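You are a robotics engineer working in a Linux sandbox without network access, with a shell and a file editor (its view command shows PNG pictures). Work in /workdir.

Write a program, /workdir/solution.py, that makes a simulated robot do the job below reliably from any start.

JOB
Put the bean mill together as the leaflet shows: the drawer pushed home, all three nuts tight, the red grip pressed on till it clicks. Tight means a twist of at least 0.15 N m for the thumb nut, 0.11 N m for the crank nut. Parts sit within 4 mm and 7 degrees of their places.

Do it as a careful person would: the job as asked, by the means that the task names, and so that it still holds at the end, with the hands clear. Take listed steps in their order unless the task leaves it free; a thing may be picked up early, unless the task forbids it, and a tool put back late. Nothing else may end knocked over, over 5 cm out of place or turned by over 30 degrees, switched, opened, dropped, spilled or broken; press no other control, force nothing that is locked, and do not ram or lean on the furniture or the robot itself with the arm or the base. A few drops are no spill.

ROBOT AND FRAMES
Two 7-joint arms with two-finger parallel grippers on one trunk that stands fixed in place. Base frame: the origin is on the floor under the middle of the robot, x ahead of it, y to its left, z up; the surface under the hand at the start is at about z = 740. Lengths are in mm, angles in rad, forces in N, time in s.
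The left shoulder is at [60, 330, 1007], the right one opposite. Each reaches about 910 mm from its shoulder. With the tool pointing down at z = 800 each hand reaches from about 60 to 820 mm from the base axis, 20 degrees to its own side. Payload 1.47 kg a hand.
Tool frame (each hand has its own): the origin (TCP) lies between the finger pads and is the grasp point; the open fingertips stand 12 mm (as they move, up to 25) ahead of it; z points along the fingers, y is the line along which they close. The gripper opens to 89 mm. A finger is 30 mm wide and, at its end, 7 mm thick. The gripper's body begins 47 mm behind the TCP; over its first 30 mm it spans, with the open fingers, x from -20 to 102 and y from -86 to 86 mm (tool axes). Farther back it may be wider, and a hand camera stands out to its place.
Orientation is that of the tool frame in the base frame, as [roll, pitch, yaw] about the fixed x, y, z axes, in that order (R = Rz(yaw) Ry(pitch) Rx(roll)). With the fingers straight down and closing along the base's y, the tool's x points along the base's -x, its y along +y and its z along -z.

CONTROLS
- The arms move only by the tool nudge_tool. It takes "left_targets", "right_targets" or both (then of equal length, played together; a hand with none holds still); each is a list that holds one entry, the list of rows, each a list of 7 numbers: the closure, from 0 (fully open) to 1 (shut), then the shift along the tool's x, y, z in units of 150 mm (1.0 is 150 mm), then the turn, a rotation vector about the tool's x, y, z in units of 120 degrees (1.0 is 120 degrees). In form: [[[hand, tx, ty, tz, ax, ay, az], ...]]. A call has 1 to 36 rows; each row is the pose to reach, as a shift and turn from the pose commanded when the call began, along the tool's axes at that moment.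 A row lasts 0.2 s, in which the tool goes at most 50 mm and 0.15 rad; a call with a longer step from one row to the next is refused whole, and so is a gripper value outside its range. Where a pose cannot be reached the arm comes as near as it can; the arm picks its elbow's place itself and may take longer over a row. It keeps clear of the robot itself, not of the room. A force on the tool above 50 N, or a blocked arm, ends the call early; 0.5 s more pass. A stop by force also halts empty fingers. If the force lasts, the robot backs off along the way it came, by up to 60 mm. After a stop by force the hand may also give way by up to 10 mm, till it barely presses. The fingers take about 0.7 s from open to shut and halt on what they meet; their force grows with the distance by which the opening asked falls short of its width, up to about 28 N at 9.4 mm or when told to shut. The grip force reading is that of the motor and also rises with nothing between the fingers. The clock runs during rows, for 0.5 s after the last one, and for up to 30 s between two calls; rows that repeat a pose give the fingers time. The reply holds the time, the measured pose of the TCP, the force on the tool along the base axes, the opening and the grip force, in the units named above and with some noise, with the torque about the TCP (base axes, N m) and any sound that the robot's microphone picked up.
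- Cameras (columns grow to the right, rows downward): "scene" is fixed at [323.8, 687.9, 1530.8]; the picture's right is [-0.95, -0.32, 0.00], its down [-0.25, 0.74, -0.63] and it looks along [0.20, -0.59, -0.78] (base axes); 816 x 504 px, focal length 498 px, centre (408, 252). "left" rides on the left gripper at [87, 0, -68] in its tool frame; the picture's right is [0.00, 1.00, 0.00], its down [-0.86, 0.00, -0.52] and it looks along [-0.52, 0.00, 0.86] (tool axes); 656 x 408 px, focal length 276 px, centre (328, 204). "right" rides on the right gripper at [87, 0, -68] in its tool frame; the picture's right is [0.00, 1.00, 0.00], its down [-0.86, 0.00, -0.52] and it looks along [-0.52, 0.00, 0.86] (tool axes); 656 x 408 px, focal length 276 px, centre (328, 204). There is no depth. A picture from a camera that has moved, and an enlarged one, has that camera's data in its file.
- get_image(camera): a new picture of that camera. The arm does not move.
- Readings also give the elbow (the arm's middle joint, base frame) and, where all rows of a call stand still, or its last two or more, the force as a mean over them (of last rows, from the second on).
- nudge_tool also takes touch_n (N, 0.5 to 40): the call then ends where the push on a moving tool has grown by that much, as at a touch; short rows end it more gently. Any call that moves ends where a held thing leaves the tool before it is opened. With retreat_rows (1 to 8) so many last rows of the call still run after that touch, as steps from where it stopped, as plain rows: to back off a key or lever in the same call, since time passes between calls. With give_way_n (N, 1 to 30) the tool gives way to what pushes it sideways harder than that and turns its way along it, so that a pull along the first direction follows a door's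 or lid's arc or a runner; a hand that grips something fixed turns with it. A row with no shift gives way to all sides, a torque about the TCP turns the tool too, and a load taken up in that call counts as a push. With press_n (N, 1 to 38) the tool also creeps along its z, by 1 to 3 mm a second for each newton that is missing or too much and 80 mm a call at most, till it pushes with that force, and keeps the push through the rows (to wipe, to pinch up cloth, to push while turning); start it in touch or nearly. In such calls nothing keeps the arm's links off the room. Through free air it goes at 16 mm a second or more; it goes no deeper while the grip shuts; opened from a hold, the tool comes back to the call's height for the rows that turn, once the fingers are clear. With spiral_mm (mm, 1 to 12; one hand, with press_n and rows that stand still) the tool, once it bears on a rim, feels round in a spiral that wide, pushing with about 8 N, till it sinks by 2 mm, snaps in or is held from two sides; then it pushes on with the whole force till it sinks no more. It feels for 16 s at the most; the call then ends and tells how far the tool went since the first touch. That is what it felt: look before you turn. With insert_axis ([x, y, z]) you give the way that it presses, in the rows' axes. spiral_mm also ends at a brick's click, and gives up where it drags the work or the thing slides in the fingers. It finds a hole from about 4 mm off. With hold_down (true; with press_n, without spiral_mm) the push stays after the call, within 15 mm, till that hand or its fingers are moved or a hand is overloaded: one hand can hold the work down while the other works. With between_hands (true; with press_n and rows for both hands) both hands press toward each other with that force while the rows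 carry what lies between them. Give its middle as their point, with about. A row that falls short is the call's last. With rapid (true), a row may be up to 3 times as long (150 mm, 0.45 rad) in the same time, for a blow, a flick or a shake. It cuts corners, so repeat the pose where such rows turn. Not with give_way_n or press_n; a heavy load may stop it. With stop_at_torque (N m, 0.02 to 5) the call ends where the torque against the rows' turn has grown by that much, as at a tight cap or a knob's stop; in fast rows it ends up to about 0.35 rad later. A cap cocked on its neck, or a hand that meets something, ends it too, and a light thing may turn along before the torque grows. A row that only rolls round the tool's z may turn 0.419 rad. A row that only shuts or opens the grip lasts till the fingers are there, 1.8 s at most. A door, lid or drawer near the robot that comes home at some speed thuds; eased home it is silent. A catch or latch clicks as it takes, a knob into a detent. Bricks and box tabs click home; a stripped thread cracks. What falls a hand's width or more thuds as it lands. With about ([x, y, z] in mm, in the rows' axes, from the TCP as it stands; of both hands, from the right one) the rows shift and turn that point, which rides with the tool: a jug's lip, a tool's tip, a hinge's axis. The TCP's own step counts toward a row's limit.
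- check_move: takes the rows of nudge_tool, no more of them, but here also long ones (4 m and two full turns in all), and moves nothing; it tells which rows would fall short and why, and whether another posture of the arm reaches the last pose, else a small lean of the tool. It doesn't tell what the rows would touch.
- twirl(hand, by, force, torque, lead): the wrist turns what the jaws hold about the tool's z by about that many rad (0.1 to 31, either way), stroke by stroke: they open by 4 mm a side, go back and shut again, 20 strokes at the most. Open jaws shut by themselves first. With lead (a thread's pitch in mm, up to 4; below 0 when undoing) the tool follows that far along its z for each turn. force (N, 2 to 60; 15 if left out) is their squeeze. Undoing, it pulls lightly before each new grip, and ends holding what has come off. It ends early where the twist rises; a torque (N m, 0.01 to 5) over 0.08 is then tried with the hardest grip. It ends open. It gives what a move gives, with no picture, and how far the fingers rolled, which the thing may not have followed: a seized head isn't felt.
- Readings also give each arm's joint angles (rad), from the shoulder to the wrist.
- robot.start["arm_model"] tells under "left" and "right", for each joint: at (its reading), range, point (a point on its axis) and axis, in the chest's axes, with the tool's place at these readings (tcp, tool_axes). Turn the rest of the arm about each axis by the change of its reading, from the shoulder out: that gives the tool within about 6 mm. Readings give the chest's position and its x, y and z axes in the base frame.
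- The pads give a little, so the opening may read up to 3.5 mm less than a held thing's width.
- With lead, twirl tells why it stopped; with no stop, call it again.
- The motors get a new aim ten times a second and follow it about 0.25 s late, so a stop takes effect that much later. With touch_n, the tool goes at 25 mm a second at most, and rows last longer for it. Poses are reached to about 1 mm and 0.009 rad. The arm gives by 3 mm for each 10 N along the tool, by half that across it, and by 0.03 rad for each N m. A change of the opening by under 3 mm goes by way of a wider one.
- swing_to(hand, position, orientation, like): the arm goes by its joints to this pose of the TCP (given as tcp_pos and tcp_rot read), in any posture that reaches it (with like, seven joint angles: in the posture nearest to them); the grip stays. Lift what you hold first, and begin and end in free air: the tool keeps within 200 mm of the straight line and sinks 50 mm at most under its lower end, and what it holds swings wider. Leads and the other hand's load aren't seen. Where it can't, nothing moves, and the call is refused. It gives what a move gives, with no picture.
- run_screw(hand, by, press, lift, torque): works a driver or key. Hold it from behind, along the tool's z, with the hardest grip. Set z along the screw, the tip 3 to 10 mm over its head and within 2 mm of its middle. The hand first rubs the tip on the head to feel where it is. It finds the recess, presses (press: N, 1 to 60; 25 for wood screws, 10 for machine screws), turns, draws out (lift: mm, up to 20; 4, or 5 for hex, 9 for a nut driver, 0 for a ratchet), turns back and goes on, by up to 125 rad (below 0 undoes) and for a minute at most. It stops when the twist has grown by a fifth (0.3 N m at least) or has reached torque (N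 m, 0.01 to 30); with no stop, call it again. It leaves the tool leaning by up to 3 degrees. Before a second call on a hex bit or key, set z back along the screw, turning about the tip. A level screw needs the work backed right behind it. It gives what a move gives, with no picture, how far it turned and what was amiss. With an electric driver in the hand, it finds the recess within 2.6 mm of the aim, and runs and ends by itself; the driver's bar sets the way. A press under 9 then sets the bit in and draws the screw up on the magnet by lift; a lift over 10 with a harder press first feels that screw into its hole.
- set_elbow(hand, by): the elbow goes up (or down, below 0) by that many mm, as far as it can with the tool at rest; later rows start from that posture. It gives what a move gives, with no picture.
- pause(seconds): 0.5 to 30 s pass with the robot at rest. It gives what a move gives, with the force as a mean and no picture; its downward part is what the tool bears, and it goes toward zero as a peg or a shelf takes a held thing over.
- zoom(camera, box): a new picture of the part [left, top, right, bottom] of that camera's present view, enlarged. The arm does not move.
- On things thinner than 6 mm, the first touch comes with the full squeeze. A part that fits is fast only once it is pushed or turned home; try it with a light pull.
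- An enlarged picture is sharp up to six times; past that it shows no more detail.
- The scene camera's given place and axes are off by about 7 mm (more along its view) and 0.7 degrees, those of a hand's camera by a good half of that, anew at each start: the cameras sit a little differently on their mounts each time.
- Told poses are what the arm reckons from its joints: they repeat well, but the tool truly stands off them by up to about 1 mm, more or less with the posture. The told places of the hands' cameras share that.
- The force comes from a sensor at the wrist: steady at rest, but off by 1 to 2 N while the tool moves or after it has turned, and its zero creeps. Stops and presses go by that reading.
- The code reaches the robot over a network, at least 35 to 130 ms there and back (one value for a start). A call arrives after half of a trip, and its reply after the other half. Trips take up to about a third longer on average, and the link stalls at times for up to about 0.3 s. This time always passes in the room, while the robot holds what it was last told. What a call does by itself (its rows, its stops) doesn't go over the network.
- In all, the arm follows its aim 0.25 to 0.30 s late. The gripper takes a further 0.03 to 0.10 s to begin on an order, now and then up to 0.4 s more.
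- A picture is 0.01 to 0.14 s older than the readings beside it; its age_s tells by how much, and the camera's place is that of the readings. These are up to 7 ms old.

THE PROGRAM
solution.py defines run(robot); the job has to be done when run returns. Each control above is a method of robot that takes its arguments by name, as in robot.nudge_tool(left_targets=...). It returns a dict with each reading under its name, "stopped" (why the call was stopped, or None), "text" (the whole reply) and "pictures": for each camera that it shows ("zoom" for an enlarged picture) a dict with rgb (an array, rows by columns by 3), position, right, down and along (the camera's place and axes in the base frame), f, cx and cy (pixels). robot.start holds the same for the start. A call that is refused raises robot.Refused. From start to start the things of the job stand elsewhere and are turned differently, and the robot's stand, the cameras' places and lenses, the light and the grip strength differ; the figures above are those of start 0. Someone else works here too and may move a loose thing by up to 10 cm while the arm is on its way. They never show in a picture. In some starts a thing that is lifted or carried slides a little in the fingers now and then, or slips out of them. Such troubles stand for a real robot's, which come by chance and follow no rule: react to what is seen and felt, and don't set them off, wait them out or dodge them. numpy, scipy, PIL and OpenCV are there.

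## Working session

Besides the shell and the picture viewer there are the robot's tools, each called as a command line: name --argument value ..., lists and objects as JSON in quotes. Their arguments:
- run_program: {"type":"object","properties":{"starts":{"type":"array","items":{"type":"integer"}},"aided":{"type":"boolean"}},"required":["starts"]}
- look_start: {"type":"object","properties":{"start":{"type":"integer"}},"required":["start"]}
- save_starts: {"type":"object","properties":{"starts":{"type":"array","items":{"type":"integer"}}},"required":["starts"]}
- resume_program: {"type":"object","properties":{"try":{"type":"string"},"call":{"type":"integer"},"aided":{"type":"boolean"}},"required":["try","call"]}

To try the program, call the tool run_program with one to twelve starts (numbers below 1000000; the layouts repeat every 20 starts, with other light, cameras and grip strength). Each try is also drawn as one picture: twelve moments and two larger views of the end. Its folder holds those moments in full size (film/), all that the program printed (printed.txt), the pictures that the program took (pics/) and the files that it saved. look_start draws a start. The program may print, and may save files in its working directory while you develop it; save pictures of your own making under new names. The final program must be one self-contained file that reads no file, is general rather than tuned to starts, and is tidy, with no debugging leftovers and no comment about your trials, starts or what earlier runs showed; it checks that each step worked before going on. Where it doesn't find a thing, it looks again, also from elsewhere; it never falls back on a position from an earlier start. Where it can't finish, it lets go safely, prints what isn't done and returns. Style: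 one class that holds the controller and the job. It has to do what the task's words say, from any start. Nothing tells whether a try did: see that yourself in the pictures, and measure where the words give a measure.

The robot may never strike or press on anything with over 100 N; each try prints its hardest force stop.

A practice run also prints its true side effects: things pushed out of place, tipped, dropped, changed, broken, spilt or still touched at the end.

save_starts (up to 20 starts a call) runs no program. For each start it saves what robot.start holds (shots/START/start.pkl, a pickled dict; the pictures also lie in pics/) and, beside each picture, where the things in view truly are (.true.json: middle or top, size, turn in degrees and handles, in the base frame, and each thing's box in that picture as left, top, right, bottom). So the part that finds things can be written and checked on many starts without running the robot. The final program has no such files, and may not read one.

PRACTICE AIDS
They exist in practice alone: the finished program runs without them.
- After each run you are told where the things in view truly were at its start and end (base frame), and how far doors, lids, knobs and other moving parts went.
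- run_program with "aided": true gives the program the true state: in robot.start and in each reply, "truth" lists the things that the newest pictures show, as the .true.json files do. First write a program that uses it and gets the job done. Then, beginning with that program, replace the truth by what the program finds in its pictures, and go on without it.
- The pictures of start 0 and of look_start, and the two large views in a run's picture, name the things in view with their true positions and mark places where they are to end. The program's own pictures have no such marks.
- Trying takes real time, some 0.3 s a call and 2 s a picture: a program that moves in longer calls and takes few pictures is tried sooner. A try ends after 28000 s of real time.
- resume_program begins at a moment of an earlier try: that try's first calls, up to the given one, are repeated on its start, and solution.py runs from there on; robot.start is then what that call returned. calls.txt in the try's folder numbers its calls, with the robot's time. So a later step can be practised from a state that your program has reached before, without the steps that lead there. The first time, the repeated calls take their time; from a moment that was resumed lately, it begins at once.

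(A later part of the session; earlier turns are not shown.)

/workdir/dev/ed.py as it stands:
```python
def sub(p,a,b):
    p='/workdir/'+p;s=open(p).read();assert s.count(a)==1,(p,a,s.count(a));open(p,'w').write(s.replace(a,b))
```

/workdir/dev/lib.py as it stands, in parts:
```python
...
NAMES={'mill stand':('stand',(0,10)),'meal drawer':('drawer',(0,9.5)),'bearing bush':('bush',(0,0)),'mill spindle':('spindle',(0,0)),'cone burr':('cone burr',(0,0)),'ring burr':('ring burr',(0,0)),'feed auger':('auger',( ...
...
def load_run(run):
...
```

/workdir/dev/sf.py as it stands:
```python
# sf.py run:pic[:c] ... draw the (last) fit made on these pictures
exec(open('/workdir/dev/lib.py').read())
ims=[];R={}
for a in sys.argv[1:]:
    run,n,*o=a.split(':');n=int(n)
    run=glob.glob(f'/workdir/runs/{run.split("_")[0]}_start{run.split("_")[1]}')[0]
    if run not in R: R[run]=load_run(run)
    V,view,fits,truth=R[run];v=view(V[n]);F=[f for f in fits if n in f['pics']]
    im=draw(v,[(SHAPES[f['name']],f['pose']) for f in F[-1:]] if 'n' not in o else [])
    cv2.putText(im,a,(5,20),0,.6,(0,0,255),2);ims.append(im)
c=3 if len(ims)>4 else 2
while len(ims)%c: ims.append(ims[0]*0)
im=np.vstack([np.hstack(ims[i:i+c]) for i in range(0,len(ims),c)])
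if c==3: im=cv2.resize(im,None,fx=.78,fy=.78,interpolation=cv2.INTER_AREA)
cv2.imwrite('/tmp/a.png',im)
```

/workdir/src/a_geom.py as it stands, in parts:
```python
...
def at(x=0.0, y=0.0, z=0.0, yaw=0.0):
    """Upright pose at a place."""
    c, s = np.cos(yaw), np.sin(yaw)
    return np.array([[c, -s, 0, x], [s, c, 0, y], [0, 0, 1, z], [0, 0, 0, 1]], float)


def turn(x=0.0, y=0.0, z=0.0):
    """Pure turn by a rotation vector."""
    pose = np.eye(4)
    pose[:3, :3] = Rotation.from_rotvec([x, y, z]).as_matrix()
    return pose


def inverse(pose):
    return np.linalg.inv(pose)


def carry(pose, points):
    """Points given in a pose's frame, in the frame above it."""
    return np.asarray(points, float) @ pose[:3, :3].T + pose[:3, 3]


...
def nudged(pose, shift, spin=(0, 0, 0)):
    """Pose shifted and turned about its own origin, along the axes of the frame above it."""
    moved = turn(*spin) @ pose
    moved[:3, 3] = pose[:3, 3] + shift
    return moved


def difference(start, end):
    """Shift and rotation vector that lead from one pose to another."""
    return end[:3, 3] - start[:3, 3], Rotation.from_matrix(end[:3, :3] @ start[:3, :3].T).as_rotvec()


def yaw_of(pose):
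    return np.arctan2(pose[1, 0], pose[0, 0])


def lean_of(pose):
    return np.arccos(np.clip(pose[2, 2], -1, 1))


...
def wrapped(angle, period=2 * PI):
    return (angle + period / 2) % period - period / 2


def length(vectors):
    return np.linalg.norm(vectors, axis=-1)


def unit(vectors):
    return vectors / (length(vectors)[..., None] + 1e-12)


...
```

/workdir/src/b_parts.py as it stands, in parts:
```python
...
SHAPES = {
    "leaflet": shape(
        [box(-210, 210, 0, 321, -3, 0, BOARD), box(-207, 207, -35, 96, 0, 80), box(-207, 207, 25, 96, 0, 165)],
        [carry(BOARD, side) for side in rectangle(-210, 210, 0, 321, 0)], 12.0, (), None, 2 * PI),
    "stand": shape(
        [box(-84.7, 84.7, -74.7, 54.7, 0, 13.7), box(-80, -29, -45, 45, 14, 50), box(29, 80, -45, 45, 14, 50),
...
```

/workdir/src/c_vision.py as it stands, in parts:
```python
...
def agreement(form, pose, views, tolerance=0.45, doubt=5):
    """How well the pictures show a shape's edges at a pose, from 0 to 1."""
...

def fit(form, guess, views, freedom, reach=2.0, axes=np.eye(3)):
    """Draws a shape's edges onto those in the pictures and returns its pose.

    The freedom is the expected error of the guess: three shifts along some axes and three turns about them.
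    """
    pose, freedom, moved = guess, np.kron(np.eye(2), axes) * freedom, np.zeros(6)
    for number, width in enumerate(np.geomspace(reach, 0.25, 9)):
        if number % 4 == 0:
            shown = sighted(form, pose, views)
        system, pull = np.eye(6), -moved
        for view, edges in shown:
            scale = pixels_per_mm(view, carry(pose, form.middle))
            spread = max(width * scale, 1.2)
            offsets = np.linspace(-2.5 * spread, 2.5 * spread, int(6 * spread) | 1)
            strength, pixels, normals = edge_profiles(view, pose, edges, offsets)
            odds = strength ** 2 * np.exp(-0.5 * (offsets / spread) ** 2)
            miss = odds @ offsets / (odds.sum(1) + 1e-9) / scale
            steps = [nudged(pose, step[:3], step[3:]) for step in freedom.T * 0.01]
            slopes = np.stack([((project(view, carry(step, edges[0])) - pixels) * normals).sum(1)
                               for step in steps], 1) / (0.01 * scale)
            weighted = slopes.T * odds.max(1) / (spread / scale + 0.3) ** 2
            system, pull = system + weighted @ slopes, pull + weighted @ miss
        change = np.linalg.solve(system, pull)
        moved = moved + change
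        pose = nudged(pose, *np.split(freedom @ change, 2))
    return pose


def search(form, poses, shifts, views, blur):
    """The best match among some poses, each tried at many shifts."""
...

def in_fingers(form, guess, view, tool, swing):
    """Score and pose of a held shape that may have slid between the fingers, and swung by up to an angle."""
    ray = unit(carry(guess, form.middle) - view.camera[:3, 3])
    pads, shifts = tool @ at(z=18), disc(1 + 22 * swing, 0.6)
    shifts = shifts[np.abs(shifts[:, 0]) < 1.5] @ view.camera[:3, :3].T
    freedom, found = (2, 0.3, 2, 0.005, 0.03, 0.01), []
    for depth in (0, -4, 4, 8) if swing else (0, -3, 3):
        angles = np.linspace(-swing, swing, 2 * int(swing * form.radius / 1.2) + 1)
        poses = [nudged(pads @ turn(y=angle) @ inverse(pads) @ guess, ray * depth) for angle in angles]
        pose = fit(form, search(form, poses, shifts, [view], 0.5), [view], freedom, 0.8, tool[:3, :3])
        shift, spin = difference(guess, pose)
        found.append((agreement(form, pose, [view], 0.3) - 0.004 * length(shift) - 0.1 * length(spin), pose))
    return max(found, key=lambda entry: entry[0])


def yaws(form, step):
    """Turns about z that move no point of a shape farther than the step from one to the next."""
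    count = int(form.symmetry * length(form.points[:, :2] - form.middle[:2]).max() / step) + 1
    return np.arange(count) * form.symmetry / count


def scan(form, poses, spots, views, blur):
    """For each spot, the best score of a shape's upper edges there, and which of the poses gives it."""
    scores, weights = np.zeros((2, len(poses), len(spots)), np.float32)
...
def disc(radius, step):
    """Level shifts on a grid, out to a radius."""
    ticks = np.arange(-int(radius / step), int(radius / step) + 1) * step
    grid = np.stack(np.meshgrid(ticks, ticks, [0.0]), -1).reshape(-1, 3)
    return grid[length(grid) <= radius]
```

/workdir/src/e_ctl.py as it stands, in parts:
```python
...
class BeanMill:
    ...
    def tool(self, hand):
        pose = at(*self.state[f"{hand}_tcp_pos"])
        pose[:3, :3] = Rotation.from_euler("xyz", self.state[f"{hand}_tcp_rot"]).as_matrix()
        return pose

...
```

```bash
cd /workdir && cp -r src src_018 && cat > /tmp/e1.py <<'E'
exec(open('/workdir/dev/ed.py').read())
sub('src/c_vision.py','''def fit(form, guess, views, freedom, reach=2.0, axes=np.eye(3)):
    """Draws a shape's edges onto those in the pictures and returns its pose.

    The freedom is the expected error of the guess: three shifts along some axes and three turns about them.
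    """
    pose, freedom, moved = guess, np.kron(np.eye(2), axes) * freedom, np.zeros(6)
''','''def fit(form, guess, views, freedom, reach=2.0, frame=None):
    """Draws a shape's edges onto those in the pictures and returns its pose.

    The freedom is the expected error of the guess: three shifts along the axes of a frame, and three turns about them.
    """
    frame = at(*guess[:3, 3]) if frame is None else frame
    pose, moved = guess, np.zeros(6)
''')
sub('src/c_vision.py','''            steps = [nudged(pose, step[:3], step[3:]) for step in freedom.T * 0.01]
''','''            steps = [moved_in(frame, pose, step) for step in np.diag(freedom) * 0.01]
''')
sub('src/c_vision.py','''        pose = nudged(pose, *np.split(freedom @ change, 2))
''','''        pose = moved_in(frame, pose, freedom * change)
''')
sub('src/a_geom.py','''def difference(start, end):''','''def moved_in(frame, pose, step):
    """Pose shifted along the axes of some frame and turned about them, by six numbers."""
    return frame @ at(*step[:3]) @ turn(*step[3:]) @ inverse(frame) @ pose


def difference(start, end):''')
s=open('/workdir/src/c_vision.py').read()
a=s.index('def in_fingers');b=s.index('def yaws')
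s=s[:a]+'''def in_fingers(form, guess, view, tool, swing):
    """Score and pose of a held shape that may have slid between the fingers, and turned by up to an angle."""
    pads, ray = tool @ at(z=18), unit(carry(guess, form.middle) - view.camera[:3, 3])
    shifts = disc(1 + 22 * swing, 0.6)
    shifts = shifts[np.abs(shifts[:, 0]) < 1.5] @ view.camera[:3, :3].T
    angles = np.linspace(-swing, swing, 2 * int(swing * form.radius / 1.2) + 1)
    turns = [(pads, (0, 1, 0), angles), (pads, (1, 0, 0), angles / 3), (guess, (0, 0, 1), angles[:99 * bool(form.symmetry)])]

    def refined(pose):
        pose = fit(form, pose, [view], (2, 0.3, 2, 0.01, 0.03, 0.02), 0.8, pads)
        shift, spin = difference(guess, pose)
        return agreement(form, pose, [view], 0.3) - 0.004 * length(shift) - 0.1 * length(spin), pose

    found = [refined(guess)]
    for frame, axis, sizes in turns * 2:
        best = max(found, key=lambda entry: entry[0])[1]
        for start in (best, guess, *(nudged(best, ray * depth) for depth in (-4, 4))):
            poses = [start] + [moved_in(frame, start, np.r_[0, 0, 0, axis] * size) for size in sizes]
            found.append(refined(search(form, poses, shifts, [view], 0.5)))
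    return max(found, key=lambda entry: entry[0])


'''+s[b:]
open('/workdir/src/c_vision.py','w').write(s)
E
python3 /tmp/e1.py; cat > dev/t21.py <<'E'
exec(open('/workdir/dev/lib.py').read())
def err(name,pose,e):
    T=[t for t in e['truth'] or [] if t['name'] in NAMES and NAMES[t['name']][0]==name]
    if not T: return '',0
    t=min(T,key=lambda t:length(t['centre']-pose[:3,3]))
    mid=carry(pose,(*-np.array(NAMES[t['name']][1]),SHAPES[name].height/2));y=np.degrees(wrapped(yaw_of(pose)-np.radians(t['yaw']),SHAPES[name].symmetry or 1e-9))
    bad=length(mid-t['centre'])>2.2 or abs(np.degrees(lean_of(pose))-t['tilt'])>2 or abs(y)>2
    return f"{((mid-t['centre'])@e['tool'][:3,:3]).round(1)} y{y:.0f} l{np.degrees(lean_of(pose)):.0f}/{t['tilt']}"+' BAD'*int(bad),bad
for run in sys.argv[1:]:
  V,view,fits,truth=load_run('runs/018_start'+run)
  for f0,f in zip(fits,fits[1:]):
    if not f['held']: continue
    e=V[f['pics'][0]];v=view(e);form=SHAPES[f['name']];tool=e['tool']
    if f0['where']=='take_hold':
        p=f['pose'];g=inverse(tool)@p
        s,q=in_fingers(form,p,v,tool,0);seem=inverse(p)@q;d,r=difference(p,q)
        s2,q2=in_fingers(form,p,v,tool,.3);d2,r2=difference(p,q2)
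        print(run,f['name'][:7],f['pics'],'REF %.2f %.2f %.2f'%(agreement(form,p,[v],.3),s,s2),err(f['name'],p,e)[0],'|',(d@tool[:3,:3]).round(1),np.degrees(r@tool[:3,:3]).round(1),*(('|',(d2@tool[:3,:3]).round(1),np.degrees(r2@tool[:3,:3]).round(1),err(f['name'],q2,e)[0]) if s2>s+.01 or f['name']=='hopper' else ()),flush=True);n=0
E
(OMP_NUM_THREADS=1 python3 dev/t21.py 61 63 64 65 >/tmp/o0 & OMP_NUM_THREADS=1 python3 dev/t21.py 67 69 71 60 >/tmp/o1; wait); sort -k2,2 -s /tmp/o0 /tmp/o1 | sed -e 's/  */ /g' -e 's/\[ /[/g' -e 's/ \]/]/g'
```

```text
61 auger [63] REF 0.49 0.50 0.50 [-0.2 -0.1 0.] y-0 l0/0 | [0.9 0. -0.9] [-0. -0. -0.]
63 auger [62] REF 0.43 0.47 0.49 [1. -0.3 -0.] y0 l0/0 | [-7. -0. 5.1] [-0.1 -3.4 -0.2] | [-7.3 1.3 5.1] [-2.5 -4. -0.2] [-5.2 0.3 5.1] y1 l5/0 BAD
64 auger [64] REF 0.56 0.57 0.58 [-0.2 0.5 -0.] y-0 l0/0 | [-1.2 0. 1.] [-0. -0.5 -0.] | [-0.5 0. 1.3] [-0. 1.3 -0.] [-1.1 0.5 1.3] y-0 l1/0
65 auger [24] REF 0.57 0.62 0.62 [0.2 -0.6 0.] y0 l0/0 | [-2.5 0. 2.4] [0. 0.1 0.]
65 auger [71] REF 0.58 0.59 0.60 [0.6 -0.3 -0.] y-0 l0/0 | [-1.1 0. 1.1] [-0. 0.1 -0.]
67 auger [68] REF 0.50 0.54 0.54 [0.4 -1.6 -0.] y1 l0/0 | [-2.6 -0. 2.4] [0.1 -0.5 0.1]
69 auger [81] REF 0.54 0.54 0.54 [-0.5 0.6 0.] y-0 l0/0 | [-0.3 -0. -0.] [0. -0.6 0.]
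71 auger [63] REF 0.51 0.53 0.53 [-0.4 0.3 -0.] y-1 l0/0 | [-5. 0.2 3.8] [-0.1 -1.8 0.]
61 bridge [77] REF 0.66 0.65 0.66 [-0.7 -0.1 -0.] y0 l0/0 | [-0.3 -0. 0.2] [-0.1 -0.5 -0.1]
63 bridge [24] REF 0.52 0.57 0.57 [0.3 0. -0.] y0 l0/0 | [-0.8 -0.1 1.] [0. 0. 0.]
63 bridge [90] REF 0.43 0.51 0.51 [0.8 0.4 -0.] y0 l0/0 | [-0.8 -0.1 1.1] [0.1 0.1 -0.1]
64 bridge [78] REF 0.43 0.44 0.44 [-0.5 0.6 0.] y-0 l0/0 | [0.1 0. -0.2] [-0.1 -0.1 0.]
65 bridge [85] REF 0.57 0.65 0.65 [0.8 0.1 -0.] y0 l0/0 | [-0.9 0. 1.1] [-0.1 0. -0.]
67 bridge [82] REF 0.44 0.45 0.45 [0.2 -0.4 0.] y0 l0/0 | [-0. -0. -0.4] [0.1 -0.7 0.1]
69 bridge [109] REF 0.47 0.47 0.47 [0.2 0.5 0.] y-1 l0/0 | [-0.2 0. 0.5] [-0.2 0.5 -0.1]
71 bridge [84] REF 0.54 0.56 0.56 [-0.6 -0.3 -0.] y0 l0/0 | [-0.3 0.1 0.4] [-0. -0.3 0.1]
61 bush [35] REF 0.57 0.57 0.57 [-0.5 -0.7 0.5] y-0 l0/0 | [-0.1 -0. 0.1] [0. -0. -0.]
63 bush [34] REF 0.51 0.51 0.51 [0.7 0.3 0.5] y-0 l0/0 | [-0.4 0. 0.5] [-0.1 0.2 0.]
64 bush [31] REF 0.55 0.55 0.55 [-0.5 0.1 0.5] y0 l0/0 | [0.2 -0. -0.2] [0.1 0.2 -0.]
65 bush [34] REF 0.59 0.59 0.59 [0.1 0.3 0.5] y0 l0/0 | [-0.3 -0. 0.2] [0.1 -0.2 0.]
67 bush [31] REF 0.56 0.56 0.56 [-1.2 -0. 0.5] y-0 l0/0 | [0.1 -0. -0.3] [0.1 -0.4 0.]
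69 bush [53] REF 0.63 0.63 0.63 [0. -0.3 -0.5] y0 l0/0 | [-0.2 0. 0.2] [-0.1 0. 0.]
71 bush [35] REF 0.53 0.54 0.54 [-0.9 -1.2 0.5] y-0 l0/0 | [-2.3 -0.1 1.6] [0. -1.6 0.]
60 bush [34] REF 0.58 0.58 0.58 [0.4 0. 0.5] y-0 l0/0 | [-0.2 0. 0.3] [0. -0. 0.]
61 cone bu [56] REF 0.64 0.64 0.64 [-0.6 0.3 0.] y0 l0/0 | [-0.1 0. -0.1] [-0.1 -0.4 -0.]
63 cone bu [55] REF 0.63 0.63 0.63 [-0. -0.5 -0.] y-1 l0/0 | [-0.6 0. 0.5] [-0.1 -0.5 -0.]
64 cone bu [57] REF 0.62 0.62 0.62 [-1. -0.1 -0.] y-0 l0/0 | [0.4 0. -0.6] [-0.1 -0.4 -0.1]
65 cone bu [64] REF 0.60 0.63 0.63 [-0.1 -0.1 -0.] y-1 l0/0 | [-1.1 -0. 0.8] [0.1 -0.7 -0.]
67 cone bu [56] REF 0.64 0.63 0.63 [0.2 -0.1 0.] y0 l0/0 | [-0.1 0. -0.1] [-0. -0.4 0.]
67 cone bu [61] REF 0.66 0.66 0.66 [0.1 0.4 -0.] y-0 l0/0 | [-0. 0. -0.2] [0. -0.5 0.]
69 cone bu [74] REF 0.54 0.55 0.55 [0.3 0.6 0.1] y0 l0/0 | [-0.3 -0. 0.1] [0. -0.4 0.2]
71 cone bu [56] REF 0.59 0.58 0.58 [-0.8 0.3 -0.] y-0 l0/0 | [-0.5 0. 0.3] [-0. -0.5 -0.1]
61 crank [110] REF 0.55 0.57 0.57 [1.3 -0.6 -0.] y0 l0/0 | [-0.2 0.1 0.5] [-0.3 0.5 0.]
61 crank n [117] REF 0.51 0.51 0.51 [-0.3 -0.2 0.5] y-0 l0/0 | [-0. 0. 0.1] [-0. 0.5 0.]
63 crank [123] REF 0.62 0.65 0.65 [-0.6 0.1 -0.] y0 l0/0 | [-0.9 -0. 1.4] [0. -0.1 0.]
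63 crank n [130] REF 0.57 0.57 0.57 [0.1 0.3 0.5] y0 l0/0 | [-0.2 -0. 0.4] [0.1 0.6 0.1]
65 crank [119] REF 0.60 0.61 0.61 [1.6 -0.1 -0.] y0 l0/0 | [-0.9 -0.1 1.3] [0.3 0.1 0.]
65 crank n [126] REF 0.49 0.48 0.49 [-1.8 0.8 1.] y-0 l0/0 | [-0.2 0. 0.3] [-0. 0.5 0.]
71 crank [117] REF 0.60 0.61 0.61 [-1.3 -0.8 0.] y-0 l0/0 | [-0.4 -0.1 0.6] [0.2 0.1 -0.]
71 crank n [124] REF 0.61 0.61 0.61 [-1. -0.3 0.5] y-0 l0/0 | [-0.2 -0. 0.3] [0. 0.5 0.]
61 drawer [28] REF 0.40 0.44 0.44 [-0.2 -0.7 0.5] y-0 l0/0 | [0.3 0. -0.7] [0. 0.1 -0.3]
63 drawer [27] REF 0.36 0.43 0.43 [-0.1 0.4 0.5] y0 l0/0 | [0.1 -0. 0.6] [0. 0.4 -0.]
64 drawer [24] REF 0.37 0.38 0.38 [-0.7 -0.2 0.5] y0 l0/0 | [-0.5 0. -0.3] [-0.1 -0.8 -0.]
65 drawer [27] REF 0.42 0.46 0.46 [-1.2 -1.4 0.5] y-0 l0/0 | [-0.7 -0. 0.4] [0. -0.7 -0.]
67 drawer [24] REF 0.40 0.46 0.46 [-1.3 0.2 0.2] y-0 l0/0 | [0.3 0. -0.9] [-0.1 -0. 0.]
69 drawer [46] REF 0.36 0.41 0.41 [-1.4 0.1 0.5] y-1 l0/0 | [-0.3 -0.1 1.] [0.1 0.4 0.2]
71 drawer [28] REF 0.39 0.39 0.39 [-0. -0.3 0.5] y0 l0/0 | [0.2 0. -0.3] [-0. 0.1 -0.]
60 drawer [27] REF 0.40 0.44 0.44 [-0.7 0.3 0.5] y0 l0/0 | [-0.1 -0. 0.6] [0. 0.2 0.]
61 grip [129] REF 0.42 0.52 0.52 [0.4 -0.5 -0.] y-0 l0/0 | [2.6 -0.1 -1.7] [0.1 1. -0.]
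63 grip [142] REF 0.48 0.57 0.57 [-0.1 0.2 0.] y-0 l0/0 | [2.9 0.1 -1.9] [-0. 1. 0.]
65 grip [138] REF 0.44 0.51 0.51 [0.6 -0.3 0.] y0 l0/0 | [2.2 -0.1 -1.5] [0.1 0.8 0.]
71 grip [136] REF 0.46 0.54 0.54 [0.1 -0. -0.] y-0 l0/0 | [2.5 0. -1.6] [0. 0.6 -0.]
61 hopper [70] REF 0.43 0.61 0.60 [-1.1 0.5 0.5] y0 l0/1 | [0.8 -0.5 -1.] [-0.6 -0.8 -1.4] | [0.7 -0.5 -0.9] [-1.2 -0.8 -0.3] [-0.1 -0.6 -0.1] y-0 l1/1
63 hopper [69] REF 0.25 0.48 0.48 [-0.3 -0.8 3.4] y-0 l0/5 BAD | [-0. 2.7 -3.4] [-2. -1.4 -4.] | [-0.3 2.9 -3.3] [-3.8 -1.5 -1.5] [0.1 0.1 0.5] y-0 l4/5
64 hopper [71] REF 0.46 0.56 0.56 [-0.2 0.2 -0.1] y-0 l0/1 | [0.6 -0.3 -0.6] [-0.6 0.1 -0.5] | [0.6 -0.3 -0.6] [-0.8 0.1 -0.3] [0.3 -0.5 -0.8] y-0 l1/1
65 hopper [78] REF 0.46 0.58 0.58 [-1.5 1.1 0.2] y-0 l0/2 | [0.1 0.2 -0.4] [-0.8 -0.7 -1.6] | [-0.2 0.5 -0.3] [-1. -0.9 -1.5] [-1.3 0.7 0.2] y0 l2/2
67 hopper [75] REF 0.23 0.37 0.48 [-0.7 1.5 3.1] y0 l0/5 BAD | [-0.3 0. -3.6] [-0.4 -1.8 -0.7] | [1.1 1.6 -3.8] [-6.4 -0.8 -0.3] [0.8 0.3 -0.3] y0 l6/5
69 hopper [88] REF 0.51 0.52 0.52 [-1.7 -1.1 1.3] y0 l0/2 BAD | [-0.1 0. -0.1] [0. -0.7 0.1] | [-0.1 0. -0.1] [0. -0.7 0.1] [-1.6 -1. 1.4] y0 l1/2 BAD
71 hopper [70] REF 0.22 0.44 0.45 [0. -1.6 2.4] y0 l0/5 BAD | [0.7 2.8 -4.4] [-1.6 -1.5 -3.6] | [-0.3 4. -4.] [-5.2 -2.1 0.1] [0.6 0.2 -1.] y-0 l5/5
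61 ring bu [42] REF 0.58 0.59 0.59 [-0.3 0.1 0.] y2 l0/0 | [-0.4 0.1 0.] [-0.2 -0.8 -0.1]
63 ring bu [41] REF 0.43 0.50 0.49 [1. -0.2 -0.] y0 l0/0 | [-1.3 -0.2 1.1] [0. -0.8 0.1]
64 ring bu [39] REF 0.58 0.58 0.59 [-0.8 0.1 -0.] y-0 l0/0 | [-0.3 0.1 0.] [-0.2 -0.5 0.]
65 ring bu [45] REF 0.53 0.61 0.61 [0.9 -1.2 0.] y-0 l0/0 | [-1.2 -0. 1.1] [0.1 -0.5 0.1]
67 ring bu [42] REF 0.54 0.57 0.57 [-0.2 0.8 -0.] y0 l0/0 | [-0.5 0.2 0.] [-0.2 -0.9 -0.]
69 ring bu [60] REF 0.60 0.60 0.60 [-0.4 0.9 0.] y0 l0/0 | [-0.3 0. -0.2] [-0.1 -0.7 0.3]
71 ring bu [42] REF 0.51 0.53 0.53 [-0.8 0.7 -0.] y-1 l0/0 | [-0.7 0.1 0.3] [-0.2 -0.8 0.1]
60 ring bu [45] REF 0.51 0.59 0.59 [0.2 -0.1 -0.] y0 l0/0 | [-1.9 0.2 1.6] [-0. -0.9 0.1]
61 spindle [49] REF 0.33 0.34 0.33 [1.5 -0.9 -0.5] y0 l0/0 | [-0.6 -0. 2.4] [0.1 1.3 0.1]
63 spindle [48] REF 0.32 0.34 0.35 [-0.1 0.4 0.5] y0 l0/0 | [0.9 -0.5 -0.8] [0.3 0.9 -0.]
64 spindle [46] REF 0.41 0.41 0.40 [0.2 0.9 -0.5] y0 l0/0 | [-0.4 0.1 1.5] [-0.1 0.7 -0.3]
65 spindle [57] REF 0.25 0.28 0.28 [1.3 0.2 0.5] y0 l0/0 | [0.6 -0.3 0.2] [0.2 1.4 0.2]
67 spindle [49] REF 0.37 0.39 0.39 [0.4 -0.7 0.5] y-2 l0/0 | [-2.7 0.6 -1.7] [-0.4 -2.5 -0.1]
69 spindle [67] REF 0.35 0.39 0.39 [-0.6 1.2 -0.5] y-0 l0/0 | [-0.4 0. 0.8] [0. 0.1 -0.1]
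71 spindle [49] REF 0.32 0.39 0.38 [-1.1 -0.2 0.5] y-0 l0/0 | [0.6 0.1 2.8] [-0. 2.1 0.1]
61 thumb n [84] REF 0.60 0.61 0.61 [-0.6 -0.7 0.5] y-0 l0/0 | [-0.2 0. 0.3] [-0.1 0.5 0.]
61 thumb n [91] REF 0.59 0.59 0.59 [-0.2 0. 0.5] y0 l0/1 | [0.1 -0. 0.1] [0.1 0.6 -0.]
63 thumb n [97] REF 0.49 0.52 0.52 [0.9 -0.6 0.5] y-0 l0/0 | [-0.6 -0. 0.8] [0. 1. -0.]
63 thumb n [104] REF 0.53 0.54 0.54 [1.4 -0.2 0.5] y-0 l0/0 | [-0.1 -0. 0.5] [0.1 1.4 -0.]
64 thumb n [85] REF 0.61 0.61 0.61 [0.7 0.8 0.5] y-0 l0/0 | [-0.3 -0. 0.4] [0.1 0.6 -0.]
64 thumb n [93] REF 0.60 0.60 0.60 [-0.3 -0.5 0.5] y-0 l0/0 | [-0.2 -0. 0.3] [0. 0.3 0.]
64 thumb n [98] REF 0.25 0.25 0.25 [3.3 -0.2 0.5] y-0 l0/180 BAD | [-0.3 0. 0.3] [-0. -0.3 0.]
65 thumb n [92] REF 0.61 0.61 0.61 [-0.3 -0.7 0.5] y0 l0/1 | [-0.1 -0.1 0.2] [0.2 0.9 0.]
65 thumb n [100] REF 0.61 0.62 0.62 [1.5 0. 0.5] y0 l0/0 | [-1. 0. 1.2] [-0.1 0.8 -0.]
67 thumb n [101] REF 0.58 0.58 0.58 [-0.6 -0.7 -0.5] y-0 l0/0 | [-0. -0. 0.1] [-0. 0.1 -0.]
71 thumb n [91] REF 0.59 0.59 0.59 [0.2 0.1 0.5] y-0 l0/0 | [-0. -0. 0.1] [0.1 0.3 -0.]
71 thumb n [98] REF 0.63 0.63 0.63 [0.1 -0.3 0.5] y0 l0/1 | [0.1 0. 0.] [-0.1 0.7 -0.]
60 thumb n [24] REF 0.61 0.62 0.62 [-0.1 0.4 0.5] y-0 l0/0 | [-0.4 0. 0.7] [0. 1.1 0.]
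```

```bash
cd /workdir && rm -f /tmp/a.png && OMP_NUM_THREADS=1 python3 dev/sf.py 018_63:62 018_71:62 018_65:70 018_67:67 018_63:142 018_64:97
```

```text
(no output)
```

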